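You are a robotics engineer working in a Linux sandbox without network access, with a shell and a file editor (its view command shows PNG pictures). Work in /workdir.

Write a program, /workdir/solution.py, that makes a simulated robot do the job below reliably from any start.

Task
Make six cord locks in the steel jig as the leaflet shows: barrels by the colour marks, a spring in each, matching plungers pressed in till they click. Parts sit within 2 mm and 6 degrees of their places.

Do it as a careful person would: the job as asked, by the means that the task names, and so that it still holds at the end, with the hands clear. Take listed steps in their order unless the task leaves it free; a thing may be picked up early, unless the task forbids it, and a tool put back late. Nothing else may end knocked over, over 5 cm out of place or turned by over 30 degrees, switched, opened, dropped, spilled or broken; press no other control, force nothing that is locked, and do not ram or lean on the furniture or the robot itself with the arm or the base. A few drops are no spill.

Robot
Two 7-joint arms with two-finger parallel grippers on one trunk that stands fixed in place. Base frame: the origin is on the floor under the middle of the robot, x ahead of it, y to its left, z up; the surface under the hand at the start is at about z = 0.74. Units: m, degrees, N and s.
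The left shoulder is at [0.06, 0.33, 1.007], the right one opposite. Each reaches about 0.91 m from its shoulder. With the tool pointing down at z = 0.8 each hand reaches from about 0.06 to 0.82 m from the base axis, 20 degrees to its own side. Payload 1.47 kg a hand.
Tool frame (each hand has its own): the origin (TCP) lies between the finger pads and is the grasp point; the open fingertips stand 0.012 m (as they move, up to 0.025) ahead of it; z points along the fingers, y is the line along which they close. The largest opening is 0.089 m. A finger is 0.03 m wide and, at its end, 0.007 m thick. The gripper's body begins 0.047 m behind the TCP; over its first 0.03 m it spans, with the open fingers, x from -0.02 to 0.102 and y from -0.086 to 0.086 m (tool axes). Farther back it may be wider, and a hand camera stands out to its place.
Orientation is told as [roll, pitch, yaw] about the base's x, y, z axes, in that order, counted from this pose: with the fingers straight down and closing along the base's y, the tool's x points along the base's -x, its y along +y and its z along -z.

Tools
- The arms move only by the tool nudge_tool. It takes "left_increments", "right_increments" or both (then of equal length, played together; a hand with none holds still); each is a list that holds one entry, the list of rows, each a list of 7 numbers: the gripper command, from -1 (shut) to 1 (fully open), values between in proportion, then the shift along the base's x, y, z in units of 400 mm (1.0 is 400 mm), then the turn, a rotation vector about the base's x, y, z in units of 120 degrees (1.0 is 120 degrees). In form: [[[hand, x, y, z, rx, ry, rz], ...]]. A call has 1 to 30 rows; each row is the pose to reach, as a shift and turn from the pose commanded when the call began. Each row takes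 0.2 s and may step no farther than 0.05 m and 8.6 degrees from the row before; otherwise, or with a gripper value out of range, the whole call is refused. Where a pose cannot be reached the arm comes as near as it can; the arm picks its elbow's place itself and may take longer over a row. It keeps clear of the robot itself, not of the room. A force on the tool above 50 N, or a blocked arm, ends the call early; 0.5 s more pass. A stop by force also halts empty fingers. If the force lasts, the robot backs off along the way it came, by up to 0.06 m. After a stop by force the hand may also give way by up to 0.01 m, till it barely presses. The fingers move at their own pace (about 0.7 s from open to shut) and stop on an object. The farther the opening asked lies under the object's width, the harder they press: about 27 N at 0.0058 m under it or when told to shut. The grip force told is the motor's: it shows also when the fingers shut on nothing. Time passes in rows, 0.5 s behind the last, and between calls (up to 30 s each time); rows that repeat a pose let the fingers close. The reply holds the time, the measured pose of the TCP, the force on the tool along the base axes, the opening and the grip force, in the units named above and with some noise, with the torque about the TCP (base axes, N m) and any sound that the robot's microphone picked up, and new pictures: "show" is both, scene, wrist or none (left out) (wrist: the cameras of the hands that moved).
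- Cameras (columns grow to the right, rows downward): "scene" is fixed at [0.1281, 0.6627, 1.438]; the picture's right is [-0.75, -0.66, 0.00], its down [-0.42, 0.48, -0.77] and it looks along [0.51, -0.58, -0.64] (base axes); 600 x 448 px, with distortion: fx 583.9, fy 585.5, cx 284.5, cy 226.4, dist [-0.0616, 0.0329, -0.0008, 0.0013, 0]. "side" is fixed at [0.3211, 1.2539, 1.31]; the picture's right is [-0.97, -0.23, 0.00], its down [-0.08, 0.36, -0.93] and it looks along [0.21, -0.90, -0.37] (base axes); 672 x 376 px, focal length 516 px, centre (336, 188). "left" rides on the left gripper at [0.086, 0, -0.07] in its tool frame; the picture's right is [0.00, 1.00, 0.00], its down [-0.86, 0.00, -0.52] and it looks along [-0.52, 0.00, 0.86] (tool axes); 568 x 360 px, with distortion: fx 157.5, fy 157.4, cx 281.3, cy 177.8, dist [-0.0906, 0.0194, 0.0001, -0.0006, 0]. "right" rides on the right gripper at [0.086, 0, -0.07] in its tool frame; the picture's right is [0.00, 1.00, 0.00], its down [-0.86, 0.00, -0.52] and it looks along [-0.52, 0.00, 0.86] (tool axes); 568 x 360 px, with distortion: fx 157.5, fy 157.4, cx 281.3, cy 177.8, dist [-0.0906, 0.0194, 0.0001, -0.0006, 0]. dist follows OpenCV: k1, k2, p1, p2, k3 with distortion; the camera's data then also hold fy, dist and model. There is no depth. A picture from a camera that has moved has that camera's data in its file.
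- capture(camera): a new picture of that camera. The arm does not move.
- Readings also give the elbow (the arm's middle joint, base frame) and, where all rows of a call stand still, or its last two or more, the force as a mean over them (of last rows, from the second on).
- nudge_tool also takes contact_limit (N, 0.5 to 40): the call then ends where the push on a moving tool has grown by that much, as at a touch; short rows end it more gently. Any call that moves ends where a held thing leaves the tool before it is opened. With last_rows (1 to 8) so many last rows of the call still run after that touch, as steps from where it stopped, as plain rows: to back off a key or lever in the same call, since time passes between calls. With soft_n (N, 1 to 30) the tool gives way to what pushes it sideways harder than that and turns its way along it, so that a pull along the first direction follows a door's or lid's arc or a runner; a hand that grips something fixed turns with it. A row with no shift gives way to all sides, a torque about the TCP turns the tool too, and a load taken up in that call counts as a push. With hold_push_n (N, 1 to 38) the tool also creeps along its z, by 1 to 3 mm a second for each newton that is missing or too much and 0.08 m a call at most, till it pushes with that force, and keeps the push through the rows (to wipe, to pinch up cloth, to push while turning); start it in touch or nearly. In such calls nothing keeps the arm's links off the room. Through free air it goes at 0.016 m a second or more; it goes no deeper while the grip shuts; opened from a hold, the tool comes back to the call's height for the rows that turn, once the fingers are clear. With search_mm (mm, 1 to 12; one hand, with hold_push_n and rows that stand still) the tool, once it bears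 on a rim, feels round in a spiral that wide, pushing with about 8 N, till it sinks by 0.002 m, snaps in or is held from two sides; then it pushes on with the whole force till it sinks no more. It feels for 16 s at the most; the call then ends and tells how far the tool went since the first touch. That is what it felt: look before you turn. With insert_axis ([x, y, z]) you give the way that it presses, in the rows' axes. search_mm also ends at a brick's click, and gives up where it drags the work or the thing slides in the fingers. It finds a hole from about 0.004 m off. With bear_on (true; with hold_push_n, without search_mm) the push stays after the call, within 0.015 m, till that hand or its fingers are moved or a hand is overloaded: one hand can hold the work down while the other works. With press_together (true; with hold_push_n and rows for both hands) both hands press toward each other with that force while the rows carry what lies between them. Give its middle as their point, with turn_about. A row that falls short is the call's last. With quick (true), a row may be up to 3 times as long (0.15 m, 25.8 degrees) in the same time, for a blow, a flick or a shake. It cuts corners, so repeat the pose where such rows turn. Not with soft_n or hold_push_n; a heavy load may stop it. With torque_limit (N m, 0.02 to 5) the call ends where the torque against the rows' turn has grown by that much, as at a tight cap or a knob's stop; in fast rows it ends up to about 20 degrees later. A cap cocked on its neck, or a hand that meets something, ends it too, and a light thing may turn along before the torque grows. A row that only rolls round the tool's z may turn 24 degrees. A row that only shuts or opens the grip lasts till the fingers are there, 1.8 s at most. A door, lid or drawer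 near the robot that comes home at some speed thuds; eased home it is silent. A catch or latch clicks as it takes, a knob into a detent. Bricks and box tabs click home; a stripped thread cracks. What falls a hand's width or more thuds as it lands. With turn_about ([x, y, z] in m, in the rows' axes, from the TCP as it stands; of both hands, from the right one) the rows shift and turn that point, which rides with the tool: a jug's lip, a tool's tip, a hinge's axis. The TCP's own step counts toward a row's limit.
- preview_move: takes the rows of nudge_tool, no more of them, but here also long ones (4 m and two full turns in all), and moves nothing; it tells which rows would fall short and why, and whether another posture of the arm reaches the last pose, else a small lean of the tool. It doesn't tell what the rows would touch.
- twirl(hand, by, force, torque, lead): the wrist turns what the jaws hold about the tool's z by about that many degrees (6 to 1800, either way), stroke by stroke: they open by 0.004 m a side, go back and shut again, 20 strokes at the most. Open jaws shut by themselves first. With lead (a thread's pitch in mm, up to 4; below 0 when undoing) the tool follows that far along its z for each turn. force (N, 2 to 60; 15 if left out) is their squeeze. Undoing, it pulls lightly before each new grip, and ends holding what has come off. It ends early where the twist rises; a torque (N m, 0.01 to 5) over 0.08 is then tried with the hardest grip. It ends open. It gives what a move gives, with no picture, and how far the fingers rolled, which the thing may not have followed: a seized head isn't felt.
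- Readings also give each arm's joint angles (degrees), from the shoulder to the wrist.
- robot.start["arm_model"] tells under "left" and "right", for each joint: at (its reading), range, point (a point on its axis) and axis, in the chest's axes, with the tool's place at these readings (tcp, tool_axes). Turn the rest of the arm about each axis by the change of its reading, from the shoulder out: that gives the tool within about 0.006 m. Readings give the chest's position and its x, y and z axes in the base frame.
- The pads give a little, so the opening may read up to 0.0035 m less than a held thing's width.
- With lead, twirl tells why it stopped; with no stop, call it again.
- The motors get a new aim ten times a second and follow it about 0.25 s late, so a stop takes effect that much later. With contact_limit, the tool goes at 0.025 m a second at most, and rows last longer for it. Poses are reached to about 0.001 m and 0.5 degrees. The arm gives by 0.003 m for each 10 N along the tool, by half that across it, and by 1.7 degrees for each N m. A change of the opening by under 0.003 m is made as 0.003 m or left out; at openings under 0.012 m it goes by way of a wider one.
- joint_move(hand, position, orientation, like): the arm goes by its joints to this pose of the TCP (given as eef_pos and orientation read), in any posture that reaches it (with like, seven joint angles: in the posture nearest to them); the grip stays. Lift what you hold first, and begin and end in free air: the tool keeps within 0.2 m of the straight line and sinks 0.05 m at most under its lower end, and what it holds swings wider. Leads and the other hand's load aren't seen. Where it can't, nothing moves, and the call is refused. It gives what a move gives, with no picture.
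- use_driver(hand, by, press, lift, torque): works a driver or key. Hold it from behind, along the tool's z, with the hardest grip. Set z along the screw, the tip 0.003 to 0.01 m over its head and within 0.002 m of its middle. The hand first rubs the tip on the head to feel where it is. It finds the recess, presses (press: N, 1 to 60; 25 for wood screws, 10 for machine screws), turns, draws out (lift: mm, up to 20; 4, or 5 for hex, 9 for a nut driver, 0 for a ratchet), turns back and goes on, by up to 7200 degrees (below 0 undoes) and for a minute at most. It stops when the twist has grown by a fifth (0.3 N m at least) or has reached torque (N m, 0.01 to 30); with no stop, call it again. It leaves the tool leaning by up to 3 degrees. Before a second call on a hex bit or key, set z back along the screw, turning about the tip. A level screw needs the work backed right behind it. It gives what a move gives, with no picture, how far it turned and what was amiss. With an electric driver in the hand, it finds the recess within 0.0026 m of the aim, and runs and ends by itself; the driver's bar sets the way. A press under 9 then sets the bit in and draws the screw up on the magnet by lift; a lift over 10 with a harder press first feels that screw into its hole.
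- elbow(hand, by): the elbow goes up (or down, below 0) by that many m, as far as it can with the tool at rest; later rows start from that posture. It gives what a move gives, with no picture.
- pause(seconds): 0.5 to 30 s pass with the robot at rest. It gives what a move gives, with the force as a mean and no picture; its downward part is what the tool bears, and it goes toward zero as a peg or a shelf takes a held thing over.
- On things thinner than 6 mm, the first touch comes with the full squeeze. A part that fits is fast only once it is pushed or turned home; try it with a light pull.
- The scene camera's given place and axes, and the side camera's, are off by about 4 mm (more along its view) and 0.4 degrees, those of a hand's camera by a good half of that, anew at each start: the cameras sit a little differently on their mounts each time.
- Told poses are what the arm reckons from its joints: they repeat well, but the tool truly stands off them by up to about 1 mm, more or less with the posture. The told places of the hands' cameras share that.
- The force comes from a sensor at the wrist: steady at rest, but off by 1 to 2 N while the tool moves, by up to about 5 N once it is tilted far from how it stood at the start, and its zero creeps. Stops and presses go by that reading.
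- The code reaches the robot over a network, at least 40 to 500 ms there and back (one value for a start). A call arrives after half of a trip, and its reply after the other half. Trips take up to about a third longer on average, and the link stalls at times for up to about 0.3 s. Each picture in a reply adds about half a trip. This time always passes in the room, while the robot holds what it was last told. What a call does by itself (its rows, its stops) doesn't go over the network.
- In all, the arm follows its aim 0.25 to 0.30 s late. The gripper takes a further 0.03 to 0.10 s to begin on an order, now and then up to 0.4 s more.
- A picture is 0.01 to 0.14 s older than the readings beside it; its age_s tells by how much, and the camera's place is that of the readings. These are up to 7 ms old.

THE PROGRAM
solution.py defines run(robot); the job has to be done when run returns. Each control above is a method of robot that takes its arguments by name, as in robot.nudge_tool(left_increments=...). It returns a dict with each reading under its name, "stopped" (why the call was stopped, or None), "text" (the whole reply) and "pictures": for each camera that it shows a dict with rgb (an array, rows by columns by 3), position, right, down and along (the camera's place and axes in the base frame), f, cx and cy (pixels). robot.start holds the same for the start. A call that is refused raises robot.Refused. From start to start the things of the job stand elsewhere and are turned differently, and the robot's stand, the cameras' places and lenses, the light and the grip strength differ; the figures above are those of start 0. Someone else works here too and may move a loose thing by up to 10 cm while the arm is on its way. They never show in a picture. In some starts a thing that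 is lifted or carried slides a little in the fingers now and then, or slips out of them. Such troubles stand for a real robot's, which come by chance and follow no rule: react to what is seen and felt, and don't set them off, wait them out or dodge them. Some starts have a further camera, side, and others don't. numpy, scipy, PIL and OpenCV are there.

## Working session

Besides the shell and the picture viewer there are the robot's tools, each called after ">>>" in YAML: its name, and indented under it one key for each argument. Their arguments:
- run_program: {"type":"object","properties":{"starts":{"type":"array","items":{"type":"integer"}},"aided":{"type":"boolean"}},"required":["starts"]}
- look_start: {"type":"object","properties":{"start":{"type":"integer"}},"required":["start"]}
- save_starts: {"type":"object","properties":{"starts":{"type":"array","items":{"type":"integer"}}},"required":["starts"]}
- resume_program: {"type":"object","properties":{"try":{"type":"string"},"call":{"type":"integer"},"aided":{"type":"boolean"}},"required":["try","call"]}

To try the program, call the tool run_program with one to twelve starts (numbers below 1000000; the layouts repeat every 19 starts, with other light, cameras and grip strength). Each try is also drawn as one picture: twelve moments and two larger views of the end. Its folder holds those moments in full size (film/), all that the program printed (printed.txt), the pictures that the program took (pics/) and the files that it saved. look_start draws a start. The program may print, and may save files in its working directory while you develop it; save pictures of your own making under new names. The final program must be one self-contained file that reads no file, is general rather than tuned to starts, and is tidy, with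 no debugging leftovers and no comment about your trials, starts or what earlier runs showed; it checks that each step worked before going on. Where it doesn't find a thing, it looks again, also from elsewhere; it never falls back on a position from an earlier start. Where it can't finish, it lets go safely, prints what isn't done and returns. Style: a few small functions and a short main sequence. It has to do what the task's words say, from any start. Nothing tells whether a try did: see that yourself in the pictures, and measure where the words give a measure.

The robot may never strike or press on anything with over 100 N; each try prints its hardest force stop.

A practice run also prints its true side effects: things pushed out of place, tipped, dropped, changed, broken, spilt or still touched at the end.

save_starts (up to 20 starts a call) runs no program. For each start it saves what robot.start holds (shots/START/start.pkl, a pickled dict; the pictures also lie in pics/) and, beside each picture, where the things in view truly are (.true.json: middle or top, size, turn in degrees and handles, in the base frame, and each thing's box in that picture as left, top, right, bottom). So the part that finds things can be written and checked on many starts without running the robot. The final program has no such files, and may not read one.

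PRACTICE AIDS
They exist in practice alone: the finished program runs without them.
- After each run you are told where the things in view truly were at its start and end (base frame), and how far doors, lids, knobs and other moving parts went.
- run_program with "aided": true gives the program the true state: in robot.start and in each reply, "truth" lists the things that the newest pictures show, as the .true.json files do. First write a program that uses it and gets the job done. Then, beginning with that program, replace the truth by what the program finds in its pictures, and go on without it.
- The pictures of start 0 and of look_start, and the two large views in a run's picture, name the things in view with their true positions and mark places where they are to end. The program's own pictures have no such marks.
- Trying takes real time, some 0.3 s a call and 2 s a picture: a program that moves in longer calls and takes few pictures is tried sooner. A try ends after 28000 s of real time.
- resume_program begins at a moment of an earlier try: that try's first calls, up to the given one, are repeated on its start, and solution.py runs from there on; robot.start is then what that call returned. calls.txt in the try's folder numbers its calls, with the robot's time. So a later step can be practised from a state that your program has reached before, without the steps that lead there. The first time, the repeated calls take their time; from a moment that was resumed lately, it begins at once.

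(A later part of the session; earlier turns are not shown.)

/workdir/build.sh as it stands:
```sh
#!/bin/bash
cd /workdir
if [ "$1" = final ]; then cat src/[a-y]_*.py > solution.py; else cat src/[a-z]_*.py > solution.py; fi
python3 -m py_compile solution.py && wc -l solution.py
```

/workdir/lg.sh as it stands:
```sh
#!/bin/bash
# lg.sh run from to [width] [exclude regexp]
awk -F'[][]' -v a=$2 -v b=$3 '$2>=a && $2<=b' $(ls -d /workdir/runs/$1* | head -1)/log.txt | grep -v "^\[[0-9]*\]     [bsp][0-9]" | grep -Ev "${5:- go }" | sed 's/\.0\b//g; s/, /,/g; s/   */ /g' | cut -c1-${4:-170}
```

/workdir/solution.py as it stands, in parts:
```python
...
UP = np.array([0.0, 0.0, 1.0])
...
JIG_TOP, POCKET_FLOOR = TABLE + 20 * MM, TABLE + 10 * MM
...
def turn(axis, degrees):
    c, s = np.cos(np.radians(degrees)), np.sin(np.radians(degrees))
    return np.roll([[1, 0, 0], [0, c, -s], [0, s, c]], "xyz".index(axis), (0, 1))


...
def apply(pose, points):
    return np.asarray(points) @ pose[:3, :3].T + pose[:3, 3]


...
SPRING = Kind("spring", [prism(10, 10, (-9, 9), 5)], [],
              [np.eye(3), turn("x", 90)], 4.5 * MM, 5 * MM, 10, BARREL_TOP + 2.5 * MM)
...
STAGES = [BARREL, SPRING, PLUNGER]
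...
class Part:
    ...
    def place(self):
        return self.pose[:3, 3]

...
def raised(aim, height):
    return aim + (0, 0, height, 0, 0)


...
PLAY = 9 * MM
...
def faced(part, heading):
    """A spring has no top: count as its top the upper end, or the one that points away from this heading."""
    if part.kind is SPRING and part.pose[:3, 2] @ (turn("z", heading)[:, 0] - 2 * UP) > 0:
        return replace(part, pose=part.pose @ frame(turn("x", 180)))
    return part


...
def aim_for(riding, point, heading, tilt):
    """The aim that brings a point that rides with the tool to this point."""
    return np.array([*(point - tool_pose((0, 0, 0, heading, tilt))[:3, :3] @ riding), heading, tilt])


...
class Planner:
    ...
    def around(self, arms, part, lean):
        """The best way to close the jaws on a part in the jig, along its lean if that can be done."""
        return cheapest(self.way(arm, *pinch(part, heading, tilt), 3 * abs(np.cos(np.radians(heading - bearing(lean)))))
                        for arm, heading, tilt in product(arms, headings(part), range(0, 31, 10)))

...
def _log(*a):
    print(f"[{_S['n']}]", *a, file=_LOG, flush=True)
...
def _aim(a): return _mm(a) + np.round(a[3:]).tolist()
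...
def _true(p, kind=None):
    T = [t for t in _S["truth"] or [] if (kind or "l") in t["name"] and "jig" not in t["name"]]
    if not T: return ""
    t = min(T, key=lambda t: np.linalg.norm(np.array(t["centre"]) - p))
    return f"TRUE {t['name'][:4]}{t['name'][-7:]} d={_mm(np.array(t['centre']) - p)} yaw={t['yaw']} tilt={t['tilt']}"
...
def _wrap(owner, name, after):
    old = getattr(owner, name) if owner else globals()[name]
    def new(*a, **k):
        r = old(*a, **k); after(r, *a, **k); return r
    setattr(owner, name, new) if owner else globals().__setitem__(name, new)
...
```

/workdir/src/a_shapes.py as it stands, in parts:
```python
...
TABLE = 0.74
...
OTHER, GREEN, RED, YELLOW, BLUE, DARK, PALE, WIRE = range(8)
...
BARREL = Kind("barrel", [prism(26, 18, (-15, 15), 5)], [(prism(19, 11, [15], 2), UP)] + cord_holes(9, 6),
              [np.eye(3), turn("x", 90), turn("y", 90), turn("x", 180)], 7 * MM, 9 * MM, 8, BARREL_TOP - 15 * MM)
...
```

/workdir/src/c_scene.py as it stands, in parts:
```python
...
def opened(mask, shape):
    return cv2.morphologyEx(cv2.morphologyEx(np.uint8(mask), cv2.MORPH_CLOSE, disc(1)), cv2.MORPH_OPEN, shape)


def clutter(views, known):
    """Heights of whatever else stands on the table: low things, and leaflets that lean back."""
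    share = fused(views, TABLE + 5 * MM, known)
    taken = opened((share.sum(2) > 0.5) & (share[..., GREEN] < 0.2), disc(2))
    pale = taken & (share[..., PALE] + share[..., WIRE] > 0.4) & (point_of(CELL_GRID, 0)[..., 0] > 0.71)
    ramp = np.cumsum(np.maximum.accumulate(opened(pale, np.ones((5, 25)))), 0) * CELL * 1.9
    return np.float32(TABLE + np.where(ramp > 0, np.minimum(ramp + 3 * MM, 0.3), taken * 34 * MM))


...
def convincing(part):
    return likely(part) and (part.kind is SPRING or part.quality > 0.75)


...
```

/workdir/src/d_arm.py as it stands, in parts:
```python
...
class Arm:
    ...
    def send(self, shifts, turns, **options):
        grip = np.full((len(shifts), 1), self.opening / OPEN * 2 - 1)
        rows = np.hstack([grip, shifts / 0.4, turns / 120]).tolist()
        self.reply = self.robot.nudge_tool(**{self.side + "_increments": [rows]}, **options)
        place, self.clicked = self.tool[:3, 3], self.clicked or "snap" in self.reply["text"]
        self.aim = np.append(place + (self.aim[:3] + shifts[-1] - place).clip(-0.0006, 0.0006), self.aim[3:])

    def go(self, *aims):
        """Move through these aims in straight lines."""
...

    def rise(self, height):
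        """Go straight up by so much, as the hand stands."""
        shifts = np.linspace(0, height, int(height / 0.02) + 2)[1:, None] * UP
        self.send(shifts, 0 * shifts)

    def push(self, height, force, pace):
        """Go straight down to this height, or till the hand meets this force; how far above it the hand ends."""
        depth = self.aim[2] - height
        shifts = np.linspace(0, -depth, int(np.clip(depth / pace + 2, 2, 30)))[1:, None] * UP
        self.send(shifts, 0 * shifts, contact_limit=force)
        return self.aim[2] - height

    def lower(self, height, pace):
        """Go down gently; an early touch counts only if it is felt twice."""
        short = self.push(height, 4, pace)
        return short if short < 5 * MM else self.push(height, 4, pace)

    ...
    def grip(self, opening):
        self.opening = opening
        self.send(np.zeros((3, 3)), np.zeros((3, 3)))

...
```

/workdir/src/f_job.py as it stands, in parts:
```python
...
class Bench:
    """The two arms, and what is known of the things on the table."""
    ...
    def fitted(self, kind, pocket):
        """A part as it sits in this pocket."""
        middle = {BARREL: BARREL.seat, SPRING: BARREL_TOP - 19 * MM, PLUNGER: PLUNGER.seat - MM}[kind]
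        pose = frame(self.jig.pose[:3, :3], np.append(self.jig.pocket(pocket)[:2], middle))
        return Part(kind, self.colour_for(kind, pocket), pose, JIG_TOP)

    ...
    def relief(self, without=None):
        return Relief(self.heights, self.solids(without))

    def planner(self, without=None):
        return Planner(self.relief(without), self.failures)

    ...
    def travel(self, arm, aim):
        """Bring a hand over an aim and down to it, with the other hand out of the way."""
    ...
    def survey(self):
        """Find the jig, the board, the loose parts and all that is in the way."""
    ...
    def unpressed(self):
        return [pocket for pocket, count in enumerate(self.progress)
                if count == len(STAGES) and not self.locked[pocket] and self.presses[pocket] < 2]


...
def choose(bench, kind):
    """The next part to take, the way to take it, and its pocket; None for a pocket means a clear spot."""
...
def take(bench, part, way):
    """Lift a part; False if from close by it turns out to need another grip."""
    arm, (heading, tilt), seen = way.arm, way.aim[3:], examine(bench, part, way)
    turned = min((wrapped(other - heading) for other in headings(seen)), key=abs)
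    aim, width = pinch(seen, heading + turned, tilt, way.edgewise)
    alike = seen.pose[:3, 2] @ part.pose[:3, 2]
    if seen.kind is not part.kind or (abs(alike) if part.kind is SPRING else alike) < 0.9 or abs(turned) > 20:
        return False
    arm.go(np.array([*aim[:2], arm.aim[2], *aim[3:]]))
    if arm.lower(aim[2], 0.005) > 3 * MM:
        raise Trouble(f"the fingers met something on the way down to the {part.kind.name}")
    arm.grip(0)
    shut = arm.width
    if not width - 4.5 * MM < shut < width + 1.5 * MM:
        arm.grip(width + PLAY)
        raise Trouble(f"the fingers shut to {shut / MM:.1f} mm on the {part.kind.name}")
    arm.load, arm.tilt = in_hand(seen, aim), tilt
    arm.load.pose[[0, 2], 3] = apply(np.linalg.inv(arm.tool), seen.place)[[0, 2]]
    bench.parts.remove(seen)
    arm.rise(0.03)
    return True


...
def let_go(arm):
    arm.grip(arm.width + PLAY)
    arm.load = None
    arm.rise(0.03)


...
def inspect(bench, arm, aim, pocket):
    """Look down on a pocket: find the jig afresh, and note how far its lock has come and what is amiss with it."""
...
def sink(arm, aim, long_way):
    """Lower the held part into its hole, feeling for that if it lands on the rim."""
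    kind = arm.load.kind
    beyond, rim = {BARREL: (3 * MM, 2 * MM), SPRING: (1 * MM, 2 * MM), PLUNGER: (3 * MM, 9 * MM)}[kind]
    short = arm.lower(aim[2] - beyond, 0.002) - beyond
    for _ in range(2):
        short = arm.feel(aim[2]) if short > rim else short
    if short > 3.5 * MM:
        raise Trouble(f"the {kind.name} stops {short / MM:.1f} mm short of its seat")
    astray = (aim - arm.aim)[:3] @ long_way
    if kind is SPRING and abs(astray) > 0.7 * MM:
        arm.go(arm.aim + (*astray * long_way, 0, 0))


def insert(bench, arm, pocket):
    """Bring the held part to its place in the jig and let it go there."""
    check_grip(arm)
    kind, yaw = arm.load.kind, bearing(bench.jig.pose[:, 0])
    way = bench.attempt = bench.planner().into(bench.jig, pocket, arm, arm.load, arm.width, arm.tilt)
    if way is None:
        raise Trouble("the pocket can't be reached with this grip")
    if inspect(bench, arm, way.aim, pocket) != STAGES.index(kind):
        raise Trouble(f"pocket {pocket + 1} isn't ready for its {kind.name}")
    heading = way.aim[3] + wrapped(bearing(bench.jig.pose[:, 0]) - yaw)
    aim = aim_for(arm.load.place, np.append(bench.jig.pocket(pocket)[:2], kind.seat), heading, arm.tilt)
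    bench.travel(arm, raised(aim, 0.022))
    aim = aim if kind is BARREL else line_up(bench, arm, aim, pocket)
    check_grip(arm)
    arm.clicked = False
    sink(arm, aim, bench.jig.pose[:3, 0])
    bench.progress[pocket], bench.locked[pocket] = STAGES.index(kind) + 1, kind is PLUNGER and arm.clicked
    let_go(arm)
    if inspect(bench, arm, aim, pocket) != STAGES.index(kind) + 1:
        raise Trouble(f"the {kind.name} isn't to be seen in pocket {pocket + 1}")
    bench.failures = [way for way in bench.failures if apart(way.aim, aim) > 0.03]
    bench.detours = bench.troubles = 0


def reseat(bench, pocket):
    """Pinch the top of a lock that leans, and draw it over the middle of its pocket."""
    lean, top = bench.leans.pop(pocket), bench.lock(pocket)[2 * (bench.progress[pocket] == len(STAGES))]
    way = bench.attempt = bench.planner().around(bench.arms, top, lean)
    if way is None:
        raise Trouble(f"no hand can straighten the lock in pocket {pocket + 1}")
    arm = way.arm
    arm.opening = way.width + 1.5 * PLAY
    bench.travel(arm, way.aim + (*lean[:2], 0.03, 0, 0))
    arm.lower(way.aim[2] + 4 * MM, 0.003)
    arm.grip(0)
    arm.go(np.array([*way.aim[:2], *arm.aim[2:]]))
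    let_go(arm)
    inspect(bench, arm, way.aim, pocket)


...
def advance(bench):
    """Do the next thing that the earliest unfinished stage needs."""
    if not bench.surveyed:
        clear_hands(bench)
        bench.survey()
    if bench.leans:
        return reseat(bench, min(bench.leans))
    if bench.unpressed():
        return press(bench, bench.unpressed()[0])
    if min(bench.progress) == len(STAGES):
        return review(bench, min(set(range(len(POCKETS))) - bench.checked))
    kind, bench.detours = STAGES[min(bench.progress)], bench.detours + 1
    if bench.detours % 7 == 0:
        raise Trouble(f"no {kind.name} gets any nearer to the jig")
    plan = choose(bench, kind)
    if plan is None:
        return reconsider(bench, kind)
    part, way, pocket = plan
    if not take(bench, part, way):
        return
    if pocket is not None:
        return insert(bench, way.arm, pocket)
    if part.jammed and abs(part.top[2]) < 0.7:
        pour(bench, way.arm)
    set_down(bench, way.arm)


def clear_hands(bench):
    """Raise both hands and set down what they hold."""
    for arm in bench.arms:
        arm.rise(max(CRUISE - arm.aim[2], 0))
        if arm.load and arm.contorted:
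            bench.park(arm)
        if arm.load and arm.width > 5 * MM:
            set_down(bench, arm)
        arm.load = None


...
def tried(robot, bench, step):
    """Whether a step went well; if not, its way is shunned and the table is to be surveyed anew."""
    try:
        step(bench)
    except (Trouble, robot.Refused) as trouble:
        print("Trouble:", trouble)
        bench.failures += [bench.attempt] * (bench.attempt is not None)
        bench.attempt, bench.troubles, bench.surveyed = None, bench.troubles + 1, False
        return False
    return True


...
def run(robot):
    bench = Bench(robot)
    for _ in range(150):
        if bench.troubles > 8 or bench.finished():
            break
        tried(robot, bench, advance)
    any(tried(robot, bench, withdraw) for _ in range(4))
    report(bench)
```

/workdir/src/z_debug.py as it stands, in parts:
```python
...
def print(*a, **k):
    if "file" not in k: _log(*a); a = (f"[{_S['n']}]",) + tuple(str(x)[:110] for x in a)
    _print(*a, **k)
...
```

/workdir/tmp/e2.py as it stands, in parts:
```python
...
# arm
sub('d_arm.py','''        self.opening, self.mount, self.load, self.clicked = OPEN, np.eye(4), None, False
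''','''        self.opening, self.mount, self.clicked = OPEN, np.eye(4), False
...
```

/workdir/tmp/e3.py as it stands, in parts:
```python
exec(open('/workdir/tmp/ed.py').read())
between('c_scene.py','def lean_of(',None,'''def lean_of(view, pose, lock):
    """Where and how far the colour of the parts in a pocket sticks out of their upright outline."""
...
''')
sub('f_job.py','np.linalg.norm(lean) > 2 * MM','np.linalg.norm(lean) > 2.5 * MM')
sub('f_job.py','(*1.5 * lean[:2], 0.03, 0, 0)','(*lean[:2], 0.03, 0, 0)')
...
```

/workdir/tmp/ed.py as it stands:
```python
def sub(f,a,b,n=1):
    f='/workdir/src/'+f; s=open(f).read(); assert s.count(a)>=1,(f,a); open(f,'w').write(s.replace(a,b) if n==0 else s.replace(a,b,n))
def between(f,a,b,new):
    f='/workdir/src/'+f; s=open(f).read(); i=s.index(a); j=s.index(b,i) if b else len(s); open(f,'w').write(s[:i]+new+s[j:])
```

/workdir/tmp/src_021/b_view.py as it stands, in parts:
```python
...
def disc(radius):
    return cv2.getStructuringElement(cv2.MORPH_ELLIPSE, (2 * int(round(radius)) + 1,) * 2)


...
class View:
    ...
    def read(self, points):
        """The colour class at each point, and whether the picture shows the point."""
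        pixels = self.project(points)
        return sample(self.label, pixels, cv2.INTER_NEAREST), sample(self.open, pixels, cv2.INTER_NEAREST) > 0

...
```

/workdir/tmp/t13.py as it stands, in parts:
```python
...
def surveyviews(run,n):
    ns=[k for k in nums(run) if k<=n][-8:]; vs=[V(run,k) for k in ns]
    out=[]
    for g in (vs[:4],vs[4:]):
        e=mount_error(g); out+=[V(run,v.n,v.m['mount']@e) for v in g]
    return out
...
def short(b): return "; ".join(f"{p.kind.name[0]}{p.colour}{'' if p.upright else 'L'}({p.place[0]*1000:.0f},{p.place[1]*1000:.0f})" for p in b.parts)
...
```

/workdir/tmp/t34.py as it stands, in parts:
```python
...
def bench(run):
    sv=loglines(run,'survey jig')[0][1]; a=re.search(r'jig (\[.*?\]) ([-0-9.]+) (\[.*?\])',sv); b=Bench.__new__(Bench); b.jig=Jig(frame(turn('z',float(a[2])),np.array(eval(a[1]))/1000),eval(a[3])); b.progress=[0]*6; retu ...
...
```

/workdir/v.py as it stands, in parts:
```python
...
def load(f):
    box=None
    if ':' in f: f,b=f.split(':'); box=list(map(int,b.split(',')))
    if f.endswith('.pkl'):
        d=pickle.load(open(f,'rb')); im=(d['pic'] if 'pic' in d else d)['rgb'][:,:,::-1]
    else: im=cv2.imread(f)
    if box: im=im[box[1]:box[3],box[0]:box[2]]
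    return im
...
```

```bash
cd /workdir && ./lg.sh 024_start2 41 150 175 "straighten| go |survey|in hand" | head -50
```

```text
[41] Trouble: the spring has jammed in pocket 1
[63] CHOOSE barrel2@[699.5,106.8,765] up=[0,0,1] yaw=151 q=1.00 left [689.6,112.3,788.2,-29,60] cost 7.1 pocket None
[67] seen barrel2@[699.1,107.5,765] up=[0,-0,1] yaw=152 q=0.80 TRUE red barrel d=[0.9,-0.5,0] yaw=-28 tilt=0
[69] lower f=4 short=0 [689.2,112.9,788.2,-28,60] F [0.6,0.2,-0.6] w 27.2
[73] lower f=4 short=0.9 [500.6,80,770.3,-0,-20] F [0.8,0.4,0.4] stop w 18
[75] CHOOSE barrel2@[479.8,79.6,756] up=[0.99,0,0.17] yaw=180 q=0.80 left [472.9,79.6,770.3,0,0] cost 10.3 pocket None
[79] seen barrel2@[482.4,79.6,752.7] up=[1,-0.01,0] yaw=-11 q=0.82 TRUE red barrel d=[0.6,0.4,0.3] yaw=119 tilt=90
[81] lower f=4 short=0 [475.4,79.6,768.2,-0,0] F [0.7,0.7,-0.1] w 27.2
[89] lower f=4 short=0.2 [404.9,24.9,767.9,-135,0] F [0.7,1.1,0.5] w 18
[114] CHOOSE barrel2@[399.4,20.1,752.4] up=[-0.68,-0.73,0] yaw=172 q=0.80 left [399.4,20.1,767.6,-43,0] cost 10.3 pocket None
[118] seen barrel2@[399.5,20.4,752.7] up=[-0.71,-0.71,0] yaw=160 q=0.89 TRUE red barrel d=[0.5,-0.4,0.3] yaw=-17 tilt=90
[120] lower f=4 short=0 [399.5,20.4,767.9,-45,0] F [0.7,0.5,-0.3] w 38.8
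[124] lower f=4 short=0.1 [440,19.9,767.3,-90,-0] F [0.8,0.5,-0.5] stop w 29.9
[126] CHOOSE barrel2@[439.9,20.3,752.7] up=[-1,-0.01,0] yaw=135 q=0.89 left [432.9,20.2,768.2,0,0] cost 10.2 pocket None
[130] seen barrel2@[439.3,20.3,752.8] up=[-1,0.01,0] yaw=179 q=0.89 TRUE red barrel d=[0.7,-0.3,0.2] yaw=-64 tilt=90
[132] lower f=4 short=0 [432.3,20.3,768.3,-0,0] F [0.9,0.4,-0.5] w 27.2
[136] lower f=4 short=0.2 [473,80,767.8,0,-0] F [0.7,0.2,-0.4] w 18
[138] CHOOSE barrel2@[479.7,79.5,752.8] up=[-1,-0,0] yaw=-136 q=0.89 left [472.7,79.5,768.3,0,0] cost 10.2 pocket None
[142] seen barrel2@[480.3,79.6,752.7] up=[-1,-0,0] yaw=-180 q=0.89 TRUE red barrel d=[0.7,0.4,0.3] yaw=-62 tilt=90
[144] lower f=4 short=0 [473.3,79.6,768.2,0,-0] F [0.9,0.6,-0.3] w 27.2
[148] lower f=4 short=0.2 [473.3,80,768.3,-0,0] F [0.1,0,1.2] w 18
[150] Trouble: no barrel gets any nearer to the jig
```

```bash
cd /workdir && cat > tmp/fake.py <<'EOF'
__name__='x'
exec(open('/workdir/tmp/t13.py').read())
class A(Arm):
    def __init__(s,side): s.side,s.sign=side,1 if side=='left' else -1; s.shoulder=np.array([0.06,0.33*s.sign,1.007]); s.aim=s.home=np.array([0.38,0.47*s.sign,0.96,0,0]); s.load=None; s.opening=0.03
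def resurvey(run,n,progress):
    vs=surveyviews(run,n); b=Bench.__new__(Bench); b.progress=progress; b.parts=[]; b.failures=[]; b.arms=[0,1]; b.photograph=lambda a:vs[4*a:4*a+4]; b.survey(); b.arms=[A('right'),A('left')]; return b,vs
def aimtxt(a): return np.round(a*[1000,1000,1000,1,1]).astype(int).tolist()
def plantxt(r): return 'nothing' if r is None else f"{r[0].kind.name[0]}{r[0].colour} {r[1].arm.side} {aimtxt(r[1].aim)} cost {r[1].cost:.1f} pocket {r[2]}"
def hmap(b): return cv2.cvtColor(np.uint8(np.sqrt((b.relief().tight - TABLE).clip(0) / 0.3) * 255)[::-1, ::-1],cv2.COLOR_GRAY2BGR)
EOF
cat > tmp/t35.py <<'EOF'
exec(open('/workdir/tmp/fake.py').read())
b,vs=resurvey('024_start2',114,[0,1,1,1,1,1]); print(short(b)); print(plantxt(choose(b,BARREL))); cv2.imwrite('tmp/'+sys.argv[1]+'.png',cv2.resize(hmap(b),None,fx=.6,fy=.6))
EOF
python3 tmp/t35.py h1; python3 - <<'EOF'
exec(open('/workdir/tmp/ed.py').read())
sub('c_scene.py','''    taken = opened((share.sum(2) > 0.5) & (share[..., GREEN] < 0.2), disc(2))
''','''    past_edge = np.maximum.accumulate(opened(share[..., GREEN] > 0.5, disc(2))) > 0
    taken = opened((share.sum(2) > 0.5) & (share[..., GREEN] < 0.2) & past_edge, disc(2))
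''')
EOF
python3 tmp/t35.py h2; python3 -c "
import cv2,numpy as np
cv2.imwrite('tmp/a.png',np.hstack([cv2.imread('tmp/h1.png'),cv2.imread('tmp/h2.png')]))"
```

```text
p3L(727,-310); p3(622,-153); p4(622,-95); p2(668,-153); p4(623,-211); p2(668,-97); b2L(399,20); s7(385,-251); s7(462,-127); s7(400,-138); s7(370,-77); s7(687,-30); s7L(819,-477)
b2 left [399, 20, 768, -43, 0] cost 10.3 pocket None
p3L(727,-310); p3(622,-153); p4(622,-95); p2(668,-153); p4(623,-211); p2(668,-97); b2L(399,20); s7(385,-251); s7(462,-127); s7(400,-138); s7(370,-77); s7(687,-30); s7L(819,-477)
b2 left [387, 7, 769, 47, 60] cost 5.4 pocket None
```

View /workdir/tmp/a.png

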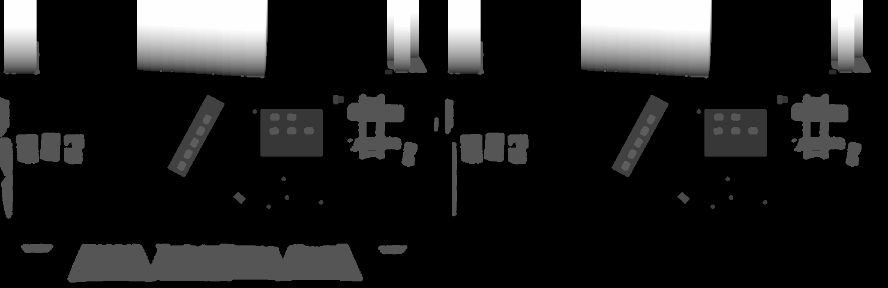

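```bash
cd /workdir && ./build.sh && cat tmp/exp6.py >> solution.py
```

```text
1388 solution.py
```

>>> resume_program:
  try: "010_start2"
  call: 117
  aided: true

```text
start 2: the program ran to its end; ended at 977 s after 440 calls; force stops 0; side effects: flat barrel on the floor; flat barrel on the floor; flat spring on the floor; picture: runs/025_start2/film.png
truly, at the start (base frame, m): steel lock jig middle [0.606, 0.165, 0.75], turned 151.0 degrees; red flat barrel middle [0.623, 0.347, 0.755], turned -141.0 degrees; blue flat barrel middle [0.567, 0.376, 0.755], turned -91.0 degrees; large lock spring middle [0.473, 0.008, 0.749], turned -175.0 degrees; yellow flat barrel middle [0.503, 0.399, 0.755], turned 119.0 degrees; large lock spring middle [0.463, -0.127, 0.749], turned 93.0 degrees; blue flat barrel middle [0.683, 0.305, 0.755], turned -24.0 degrees; large lock spring middle [0.37, -0.079, 0.749], turned -72.0 degrees; yellow flat barrel middle [0.708, 0.465, 0.755], turned 129.0 degrees; large lock spring middle [0.401, -0.14, 0.749], turned -7.0 degrees; red flat barrel middle [0.572, 0.318, 0.755], turned -97.0 degrees; large lock spring middle [0.385, -0.252, 0.749], turned 36.0 degrees; red flat plunger middle [0.668, -0.155, 0.761], turned -90.0 degrees; blue flat plunger middle [0.622, -0.097, 0.761], turned -90.0 degrees; yellow flat plunger middle [0.727, -0.311, 0.748], turned 180.0 degrees; blue flat plunger middle [0.622, -0.213, 0.761], turned -90.0 degrees
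truly, at the end (base frame, m): steel lock jig middle [0.606, 0.165, 0.75], turned 151.0 degrees; red flat barrel middle [0.507, 0.213, 0.765], turned 151.0 degrees; large lock spring middle [0.314, 0.481, 0.745], turned 61.0 degrees; blue flat barrel middle [0.584, 0.171, 0.765], turned -28.0 degrees; large lock spring middle [0.7, 0.107, 0.761], turned -73.0 degrees; yellow flat barrel middle [0.623, 0.149, 0.765], turned 151.0 degrees; large lock spring middle [0.623, 0.149, 0.761], turned -169.0 degrees; blue flat barrel middle [-0.029, 0.498, 0.014], turned -67.0 degrees; large lock spring middle [0.583, 0.171, 0.761], turned 47.0 degrees; yellow flat barrel middle [-0.224, 0.367, 0.013], turned -72.0 degrees; large lock spring middle [0.002, 0.42, 0.005], turned 117.0 degrees; red flat barrel middle [0.7, 0.107, 0.765], turned -28.0 degrees; large lock spring middle [0.506, 0.213, 0.761], turned 79.0 degrees; red flat plunger middle [0.668, -0.155, 0.761], turned -90.0 degrees; blue flat plunger middle [0.441, 0.019, 0.754], turned -45.0 degrees; yellow flat plunger middle [0.727, -0.311, 0.748], turned 180.0 degrees
[65] Trouble: the hand fell short of its aim
[148] Trouble: the hand fell short of its aim
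[202] Trouble: pocket 2 isn't ready for its plunger
[238] Trouble: no barrel is in sight that a hand can take
[270] Trouble: no barrel gets any nearer to the jig
[302] Trouble: no barrel is in sight that a hand can take
[332] Trouble: no barrel is in sight that a hand can take
[352] Trouble: no barrel gets any nearer to the jig
[384] Trouble: no barrel is in sight that a hand can take
[414] Trouble: no barrel is in sight that a hand can take
[434] Trouble: no barrel gets any nearer to the jig
[440] Not done: pocket 1 lacks its plunger
[440] Not done: pocket 2 lacks its barrel, spring, plunger
[440] Not done: pocket 3 lacks its plunger
[440] Not done: pocket 4 lacks its plunger
[440] Not done: pocket 5 lacks its plunger
[440] Not done: pocket 6 lacks its plunger
[440] 0 of 6 cord locks are made.
[440] calls 440 real s 672 moves 429 pics 87
```

```bash
cd /workdir && ./lg.sh 025_start2 22 70 175 "straighten| go |survey|in hand|seen" | head -30; grep "GO FAILED" runs/025_start2/log.txt | cut -c1-330; grep -h line_up runs/025_start2/log.txt | awk '{$1="";printf "%s;", $0}'
```

```text
[22] CHOOSE spring7@[473.2,7.3,749] up=[0,0,1] yaw=0 q=0.79 left [473.2,7.3,772.9,-45,0] cost 0.8 pocket 0
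[28] lower f=4 short=0 [473.2,8.3,772.9,-45,-0] F [0.5,0.7,-0.7] w 18.9
[32] inspect 0 -> 1 
[35] line_up [0.1,-0.1,0]
[37] lower f=4 short=0 [695.8,108.2,805.7,62,0] F [0.5,0.3,-0.4] w 9.5
[41] inspect 0 -> 2 TRUE larg spring d=[0.7,0.3,0] yaw=-73 tilt=0
[41] CHOOSE spring7@[686.7,-30.7,749] up=[0,0,1] yaw=0 q=0.69 left [687.6,-34,776.5,-75,20] cost 3.2 pocket 1
[48] lower f=4 short=0 [687.6,-34,776.5,-75,20] F [0.4,0.5,-0.4] w 18.9
[53] inspect 1 -> 1 
[56] line_up [0,0,0]
[57] lower f=4 short=0 [662.3,130.7,809.3,61,20] F [0.8,0.3,-0.6] w 9.5
[61] inspect 1 -> 2 TRUE larg spring d=[-0.9,1.1,0] yaw=-45 tilt=0
[63] lower f=4 short=0 [660.9,128,793.5,-29,0] F [0.5,0.8,-0.3] w 26.9
[65] GO FAILED left ([660.9,128,793.5,-29,0],[39.3,46.9,-28.3,83.3,24.7,56,-24]) -> [[653,132.3,797.5,-29,0]] at [656.9,129.8,798.8,-29,1] [0,1.3,151.1] [40.1,44.7,-28.4,86.4,
[65] Trouble: the hand fell short of its aim
[65]    GO FAILED left ([660.9, 128.0, 793.5, -29.0, 0.0], [39.3, 46.9, -28.3, 83.3, 24.7, 56.0, -24.0]) -> [[653.0, 132.3, 797.5, -29.0, 0.0]] at [656.9, 129.8, 798.8, -29.0, 1.0] [0.0, 1.3, 151.1] [40.1, 44.7, -28.4, 86.4, 24.8, 53.9, -24.6] _grasp_force: 0.0|right_joint angles: [-22.7, -23.1, -0.9, 140.7, -0.3, 62.3, -23.4]|r
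[148]    GO FAILED left ([544.9, 191.1, 796.3, 61.0, -0.0], [60.4, 29.8, -46.7, 118.9, 31.5, 44.2, 55.3]) -> [[540.6, 183.2, 800.3, 61.0, -0.0]] at [541.9, 186.5, 800.3, 61.0, 0.0] [0.0, 0.4, -118.6] [61.8, 29.3, -47.4, 119.2, 30.4, 44.2, 56.9] sp_force: 0.1|right_joint angles: [-21.8, -23.2, -1.8, 140.8, -0.6, 62.2, -23.1]|righ
 line_up [0.1, -0.1, 0.0]; line_up [0.0, 0.0, 0.0]; line_up [0.1, -0.0, -0.0]; line_up [0.4, -0.2, 0.0]; line_up [0.0, -0.0, -0.0]; line_up [0.0, 0.0, 0.0];
```

```bash
cd /workdir && cat > tmp/e4.py <<'EOF'
exec(open('/workdir/tmp/ed.py').read())
between('d_arm.py','    def rise(self','    def push(','''    def shift(self, vector, pace=0.02, **options):
        """Move by so much as the hand stands, in steps no longer than the pace."""
        shifts = np.linspace(np.zeros(3), vector, int(min(np.linalg.norm(vector) / pace + 2, 30)))[1:]
        self.send(shifts, 0 * shifts, **options)

    def rise(self, height):
        self.shift(height * UP)

''')
sub('d_arm.py','''        depth = self.aim[2] - height
        shifts = np.linspace(0, -depth, int(np.clip(depth / pace + 2, 2, 30)))[1:, None] * UP
        self.send(shifts, 0 * shifts, contact_limit=force)
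''','''        self.shift((height - self.aim[2]) * UP, pace, contact_limit=force)
''')
sub('f_job.py','arm.go(arm.aim + (*astray * long_way, 0, 0))','arm.shift(astray * long_way)')
sub('f_job.py','arm.go(np.array([*way.aim[:2], *arm.aim[2:]]))','arm.shift((way.aim - arm.aim)[:3] * (1, 1, 0), 0.002, contact_limit=8)')
sub('f_job.py','''    for arm in bench.arms:
        arm.rise(max(''','''    for arm in bench.arms:
        if arm.opening == 0 and not arm.load:
            arm.grip(arm.width + PLAY)
        arm.rise(max(''')
EOF
python3 tmp/e4.py; cat > tmp/exp6.py <<'EOF'

_init = Bench.__init__
def _i(self, robot): _init(self, robot); self.progress = [1] * 6
Bench.__init__ = _i
_E = dict(jam={0, 1, 2, 3, 4, 5}, jams=0, tilt={1: 0, 4: 90}, tilt3={2: 0})
_lu = line_up
def line_up(bench, arm, aim, pocket):
    aim = _lu(bench, arm, aim, pocket)
    if arm.load.kind is SPRING and pocket in _E["jam"] and _E["jams"] < 2:
        _E["jam"].remove(pocket); aim = aim + (*(bench.jig.pose[:3, 0] * 0.0042 + UP * 0.002), 0, 0); arm.go(raised(aim, 0.02))
    return aim
_wrap(None, "pour", lambda r, b, a: (_E.__setitem__("jams", _E["jams"] + 1), _log("   poured", _aim(a.aim))))
_adv = advance
def _tip(bench, pocket, side):
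    part = bench.fitted(BARREL, pocket); d = turn("z", side) @ bench.jig.pose[:3, 0]
    way = bench.planner().around(bench.arms, part, turn("z", 90) @ d); arm = way.arm
    arm.opening = way.width + PLAY; bench.travel(arm, raised(way.aim, 0.04)); arm.lower(way.aim[2] + 0.003, 0.005); arm.grip(0)
    pivot = np.append(part.place[:2], 0.757); riding = apply(np.linalg.inv(arm.tool), pivot)
    try: arm.go(raised(arm.aim, 0.006), aim_for(riding, pivot + UP * 0.006, arm.aim[3], arm.aim[4] + (22 if arm.aim[4] < 5 else -22)))
    except Trouble: pass
    arm.lower(arm.aim[2] - 0.003, 0.002); let_go(arm)
    try: inspect(bench, arm, way.aim, pocket)
    finally: print("tipped", pocket, _true(part.place, "barrel")[-40:])
_wrap(None, "reseat", lambda r, b, i: print("reseated", i, _true(b.fitted(BARREL, i).place, "barrel")[-40:]))
def advance(bench):
    for key, count in (("tilt", 2), ("tilt3", 3)):
        for pocket in list(_E[key]):
            if bench.surveyed and bench.progress[pocket] == count and not bench.unpressed() and not bench.leans: return _tip(bench, pocket, _E[key].pop(pocket))
    return _adv(bench)
EOF
./build.sh && cat tmp/exp6.py >> solution.py
```

```text
1391 solution.py
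```

>>> resume_program:
  try: "010_start2"
  call: 117
  aided: true

```text
start 2: the program ran to its end; ended at 1002 s after 445 calls; force stops 0; side effects: none; picture: runs/026_start2/film.png
truly, at the start (base frame, m): steel lock jig middle [0.606, 0.165, 0.75], turned 151.0 degrees; red flat barrel middle [0.623, 0.347, 0.755], turned -141.0 degrees; blue flat barrel middle [0.567, 0.376, 0.755], turned -91.0 degrees; large lock spring middle [0.473, 0.008, 0.749], turned -175.0 degrees; yellow flat barrel middle [0.503, 0.399, 0.755], turned 119.0 degrees; large lock spring middle [0.463, -0.127, 0.749], turned 93.0 degrees; blue flat barrel middle [0.683, 0.305, 0.755], turned -24.0 degrees; large lock spring middle [0.37, -0.079, 0.749], turned -72.0 degrees; yellow flat barrel middle [0.708, 0.465, 0.755], turned 129.0 degrees; large lock spring middle [0.401, -0.14, 0.749], turned -7.0 degrees; red flat barrel middle [0.572, 0.318, 0.755], turned -97.0 degrees; large lock spring middle [0.385, -0.252, 0.749], turned 36.0 degrees; red flat plunger middle [0.668, -0.155, 0.761], turned -90.0 degrees; blue flat plunger middle [0.622, -0.097, 0.761], turned -90.0 degrees; yellow flat plunger middle [0.727, -0.311, 0.748], turned 180.0 degrees; blue flat plunger middle [0.622, -0.213, 0.761], turned -90.0 degrees
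truly, at the end (base frame, m): steel lock jig middle [0.606, 0.165, 0.75], turned 151.0 degrees; red flat barrel middle [0.507, 0.213, 0.765], turned 151.0 degrees; blue flat barrel middle [0.584, 0.171, 0.765], turned 151.0 degrees; large lock spring middle [0.66, 0.129, 0.761], turned 105.0 degrees; yellow flat barrel middle [0.622, 0.15, 0.765], turned 151.0 degrees; large lock spring middle [0.511, -0.013, 0.745], turned 162.0 degrees; blue flat barrel middle [0.661, 0.128, 0.765], turned -27.0 degrees; large lock spring middle [0.37, -0.079, 0.749], turned -72.0 degrees; yellow flat barrel middle [0.545, 0.192, 0.765], turned 151.0 degrees; large lock spring middle [0.623, 0.15, 0.761], turned -79.0 degrees; red flat barrel middle [0.7, 0.107, 0.765], turned -28.0 degrees; large lock spring middle [0.583, 0.171, 0.761], turned -104.0 degrees; red flat plunger middle [0.668, -0.155, 0.761], turned -90.0 degrees; blue flat plunger middle [0.622, -0.097, 0.761], turned -90.0 degrees; yellow flat plunger middle [0.727, -0.311, 0.748], turned 180.0 degrees; blue flat plunger middle [0.622, -0.213, 0.761], turned -90.0 degrees
[31] Trouble: the move was stopped: stopped in row 11 (left hand): the held thing left the tool; the commanded pose is now t
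[101] tipped 1 rel d=[-2.6, 2.8, 3.0] yaw=-28.0 tilt=21
[101] Trouble: the barrel leans in pocket 2
[132] reseated 1 rel d=[-0.4, -0.1, 0.0] yaw=-27.0 tilt=0
[141] Trouble: the move was stopped: stopped in row 8 (left hand): the held thing left the tool; the commanded pose is now th
[167] Trouble: the spring isn't where it seemed to be
[208] Trouble: the spring has jammed in pocket 3
[234] Trouble: the barrel isn't where it seemed to be
[272] Trouble: the barrel isn't to be seen in pocket 3
[315] Trouble: the spring has jammed in pocket 4
[335] Trouble: no barrel gets any nearer to the jig
[439] Trouble: the barrel isn't to be seen in pocket 4
[445] Not done: pocket 1 lacks its plunger
[445] Not done: pocket 2 lacks its plunger
[445] Not done: pocket 3 lacks its plunger
[445] Not done: pocket 4 lacks its plunger
[445] Not done: pocket 5 lacks its spring, plunger
[445] Not done: pocket 6 lacks its spring, plunger
[445] 0 of 6 cord locks are made.
[445] calls 445 real s 772 moves 527 pics 79
```

```bash
cd /workdir && ./lg.sh 026_start2 208 440 150 "straighten| go |survey|in hand|line_up|lower" | head -60
```

```text
[208] Trouble: the spring has jammed in pocket 3
[230] CHOOSE barrel3@[623,149.3,765] up=[0,0,1] yaw=151 q=1.00 left [613,154.7,788.2,-29,60] cost 7.1 pocket None
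[234] seen barrel3@[622.4,150.3,765] up=[0,-0,1] yaw=149 q=0.74 TRUE yell barrel d=[-0.4,-0.3,0] yaw=151 tilt=0
[234] seen barrel3@[620.9,151.1,765] up=[0,-0,1] yaw=148 q=0.74 TRUE yell barrel d=[1.1,-1.1,-0] yaw=151 tilt=0
[234] seen barrel3@[622.7,150,765] up=[0,-0,1] yaw=150 q=0.70 TRUE yell barrel d=[-0.7,0,-0] yaw=151 tilt=0
[234] Trouble: the barrel isn't where it seemed to be
[256] CHOOSE barrel3@[623.6,150.4,764.7] up=[0,0,1] yaw=151 q=0.79 left [623.6,150.4,787.2,-29,0] cost 0 pocket 2
[260] seen barrel3@[622.6,149.6,765] up=[-0,0,1] yaw=152 q=0.58 TRUE yell barrel d=[-0.6,0.4,-0] yaw=151 tilt=0
[260] seen plunger3@[624,147.5,774] up=[0,0,-1] yaw=151 q=0.48 TRUE blueplunger d=[-2,-244.5,-13] yaw=-90 tilt=0
[260] seen barrel3@[622.5,149.5,765] up=[0,0,1] yaw=151 q=0.75 TRUE yell barrel d=[-0.5,0.5,-0] yaw=151 tilt=0
[266] inspect 2 -> 0 
[272] inspect 2 -> 2 TRUE larg spring d=[0.7,0.4,0] yaw=-79 tilt=0
[272] Trouble: the barrel isn't to be seen in pocket 3
[294] CHOOSE spring7@[384.3,-250.9,749] up=[0,0,1] yaw=0 q=0.76 right [391.1,-249.1,775.1,15,10] cost 3.4 pocket 3
[300] seen spring7@[383.3,-253.9,749] up=[0,0,1] yaw=0 q=0.68 TRUE larg spring d=[1.7,1.9,0] yaw=36 tilt=0
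[306] inspect 3 -> 1 
[315] Trouble: the spring has jammed in pocket 4
[335] Trouble: no barrel gets any nearer to the jig
[357] CHOOSE barrel4@[583,169,765] up=[0,0,1] yaw=151 q=1.00 left [573.1,174.4,788.2,-29,60] cost 7.1 pocket None
[361] seen barrel4@[583.4,170.5,765] up=[0,-0,1] yaw=151 q=0.80 TRUE blue barrel d=[0.6,0.5,0] yaw=-28 tilt=0
[369] CHOOSE barrel4@[460,80,756] up=[0.99,-0,0.17] yaw=180 q=0.80 left [453.1,80,770.4,-0,0] cost 10.3 pocket None
[375] seen barrel4@[461.7,79.7,752.9] up=[1,-0.01,-0] yaw=-178 q=0.88 TRUE blue barrel d=[0.3,0.3,0.1] yaw=115 tilt=90
[382] poured [453.2,80,798.3,0,-0]
[410] CHOOSE barrel4@[380.1,18.7,753] up=[-0.69,-0.73,0] yaw=156 q=0.83 left [367.5,5.3,769.2,47,60] cost 5.4 pocket None
[414] seen barrel4@[379.3,19.1,752.9] up=[-0.71,-0.71,-0] yaw=41 q=0.87 TRUE blue barrel d=[0.7,-0.1,0.1] yaw=-19 tilt=90
[423] CHOOSE barrel4@[420.1,20.2,756.4] up=[0,0,1] yaw=135 q=0.87 left [420.1,20.2,778.9,-45,0] cost 0 pocket 3
[427] seen barrel4@[419.6,21.2,754.9] up=[0,-0,1] yaw=135 q=0.86 TRUE blue barrel d=[0.4,-0.2,0.1] yaw=135 tilt=0
[433] inspect 3 -> 0 
[439] inspect 3 -> 2 TRUE larg spring d=[-0.7,0.2,0] yaw=-104 tilt=0
[439] Trouble: the barrel isn't to be seen in pocket 4
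```

```bash
cd /workdir && cat > tmp/e5.py <<'EOF'
exec(open('/workdir/tmp/ed.py').read())
sub('c_scene.py','(part.kind is SPRING or part.quality > 0.75)','(part.kind is SPRING or part.surface == JIG_TOP or part.quality > 0.75)')
sub('f_job.py','''    alike = seen.pose[:3, 2] @ part.pose[:3, 2]
    if seen.kind is not part.kind or (abs(alike) if part.kind is SPRING else alike) < 0.9 or abs(turned) > 20:
''','''    now, before = faced(seen, heading).top, faced(part, heading).top
    if seen.kind is not part.kind or now @ before < 0.9 or abs(now[2] - before[2]) > 0.1 or abs(turned) > 20:
''')
sub('f_job.py','''    if inspect(bench, arm, aim, pocket) != STAGES.index(kind) + 1:''','''    if inspect(bench, arm, aim, pocket) <= STAGES.index(kind):''')
sub('f_job.py','''    if bench.detours % 7 == 0:''','''    if bench.detours > 7:''')
sub('f_job.py','''        bench.attempt, bench.troubles, bench.surveyed = None, bench.troubles + 1, False
''','''        bench.attempt, bench.troubles, bench.detours, bench.surveyed = None, bench.troubles + 1, 0, False
''')
sub('f_job.py','bench.troubles > 8','bench.troubles > 10')
EOF
python3 tmp/e5.py; ./build.sh && cat tmp/exp6.py >> solution.py
```

```text
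1391 solution.py
```

>>> resume_program:
  try: "010_start2"
  call: 117
  aided: true

```text
start 2: the program ran to its end; ended at 1533 s after 657 calls; force stops 0; side effects: none; picture: runs/027_start2/film.png
truly, at the start (base frame, m): steel lock jig middle [0.606, 0.165, 0.75], turned 151.0 degrees; red flat barrel middle [0.623, 0.347, 0.755], turned -141.0 degrees; blue flat barrel middle [0.567, 0.376, 0.755], turned -91.0 degrees; large lock spring middle [0.473, 0.008, 0.749], turned -175.0 degrees; yellow flat barrel middle [0.503, 0.399, 0.755], turned 119.0 degrees; large lock spring middle [0.463, -0.127, 0.749], turned 93.0 degrees; blue flat barrel middle [0.683, 0.305, 0.755], turned -24.0 degrees; large lock spring middle [0.37, -0.079, 0.749], turned -72.0 degrees; yellow flat barrel middle [0.708, 0.465, 0.755], turned 129.0 degrees; large lock spring middle [0.401, -0.14, 0.749], turned -7.0 degrees; red flat barrel middle [0.572, 0.318, 0.755], turned -97.0 degrees; large lock spring middle [0.385, -0.252, 0.749], turned 36.0 degrees; red flat plunger middle [0.668, -0.155, 0.761], turned -90.0 degrees; blue flat plunger middle [0.622, -0.097, 0.761], turned -90.0 degrees; yellow flat plunger middle [0.727, -0.311, 0.748], turned 180.0 degrees; blue flat plunger middle [0.622, -0.213, 0.761], turned -90.0 degrees
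truly, at the end (base frame, m): steel lock jig middle [0.606, 0.165, 0.75], turned 151.0 degrees; red flat barrel middle [0.507, 0.213, 0.765], turned 151.0 degrees; blue flat barrel middle [0.584, 0.171, 0.765], turned -28.0 degrees; large lock spring middle [0.359, 0.082, 0.751], turned 24.0 degrees; yellow flat barrel middle [0.623, 0.149, 0.765], turned 151.0 degrees; large lock spring middle [0.463, -0.127, 0.749], turned 93.0 degrees; blue flat barrel middle [0.661, 0.129, 0.765], turned -29.0 degrees; large lock spring middle [0.37, -0.079, 0.749], turned -72.0 degrees; yellow flat barrel middle [0.545, 0.192, 0.765], turned 151.0 degrees; large lock spring middle [0.401, -0.14, 0.749], turned -7.0 degrees; red flat barrel middle [0.36, 0.081, 0.753], turned -112.0 degrees; large lock spring middle [0.385, -0.252, 0.749], turned 36.0 degrees; red flat plunger middle [0.668, -0.155, 0.761], turned -90.0 degrees; blue flat plunger middle [0.622, -0.097, 0.761], turned -90.0 degrees; yellow flat plunger middle [0.727, -0.311, 0.748], turned 180.0 degrees; blue flat plunger middle [0.622, -0.213, 0.761], turned -90.0 degrees
[41] Trouble: the spring has jammed in pocket 1
[103] Trouble: no barrel gets any nearer to the jig
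[165] Trouble: no barrel gets any nearer to the jig
[229] Trouble: no barrel gets any nearer to the jig
[283] Trouble: no barrel gets any nearer to the jig
[339] Trouble: no barrel gets any nearer to the jig
[401] Trouble: no barrel gets any nearer to the jig
[459] Trouble: no barrel gets any nearer to the jig
[521] Trouble: no barrel gets any nearer to the jig
[579] Trouble: no barrel gets any nearer to the jig
[653] Trouble: the hand fell short of its aim
[657] Not done: pocket 1 lacks its barrel, spring, plunger
[657] Not done: pocket 2 lacks its spring, plunger
[657] Not done: pocket 3 lacks its spring, plunger
[657] Not done: pocket 4 lacks its spring, plunger
[657] Not done: pocket 5 lacks its spring, plunger
[657] Not done: pocket 6 lacks its spring, plunger
[657] 0 of 6 cord locks are made.
[657] calls 657 real s 1238 moves 801 pics 137
```

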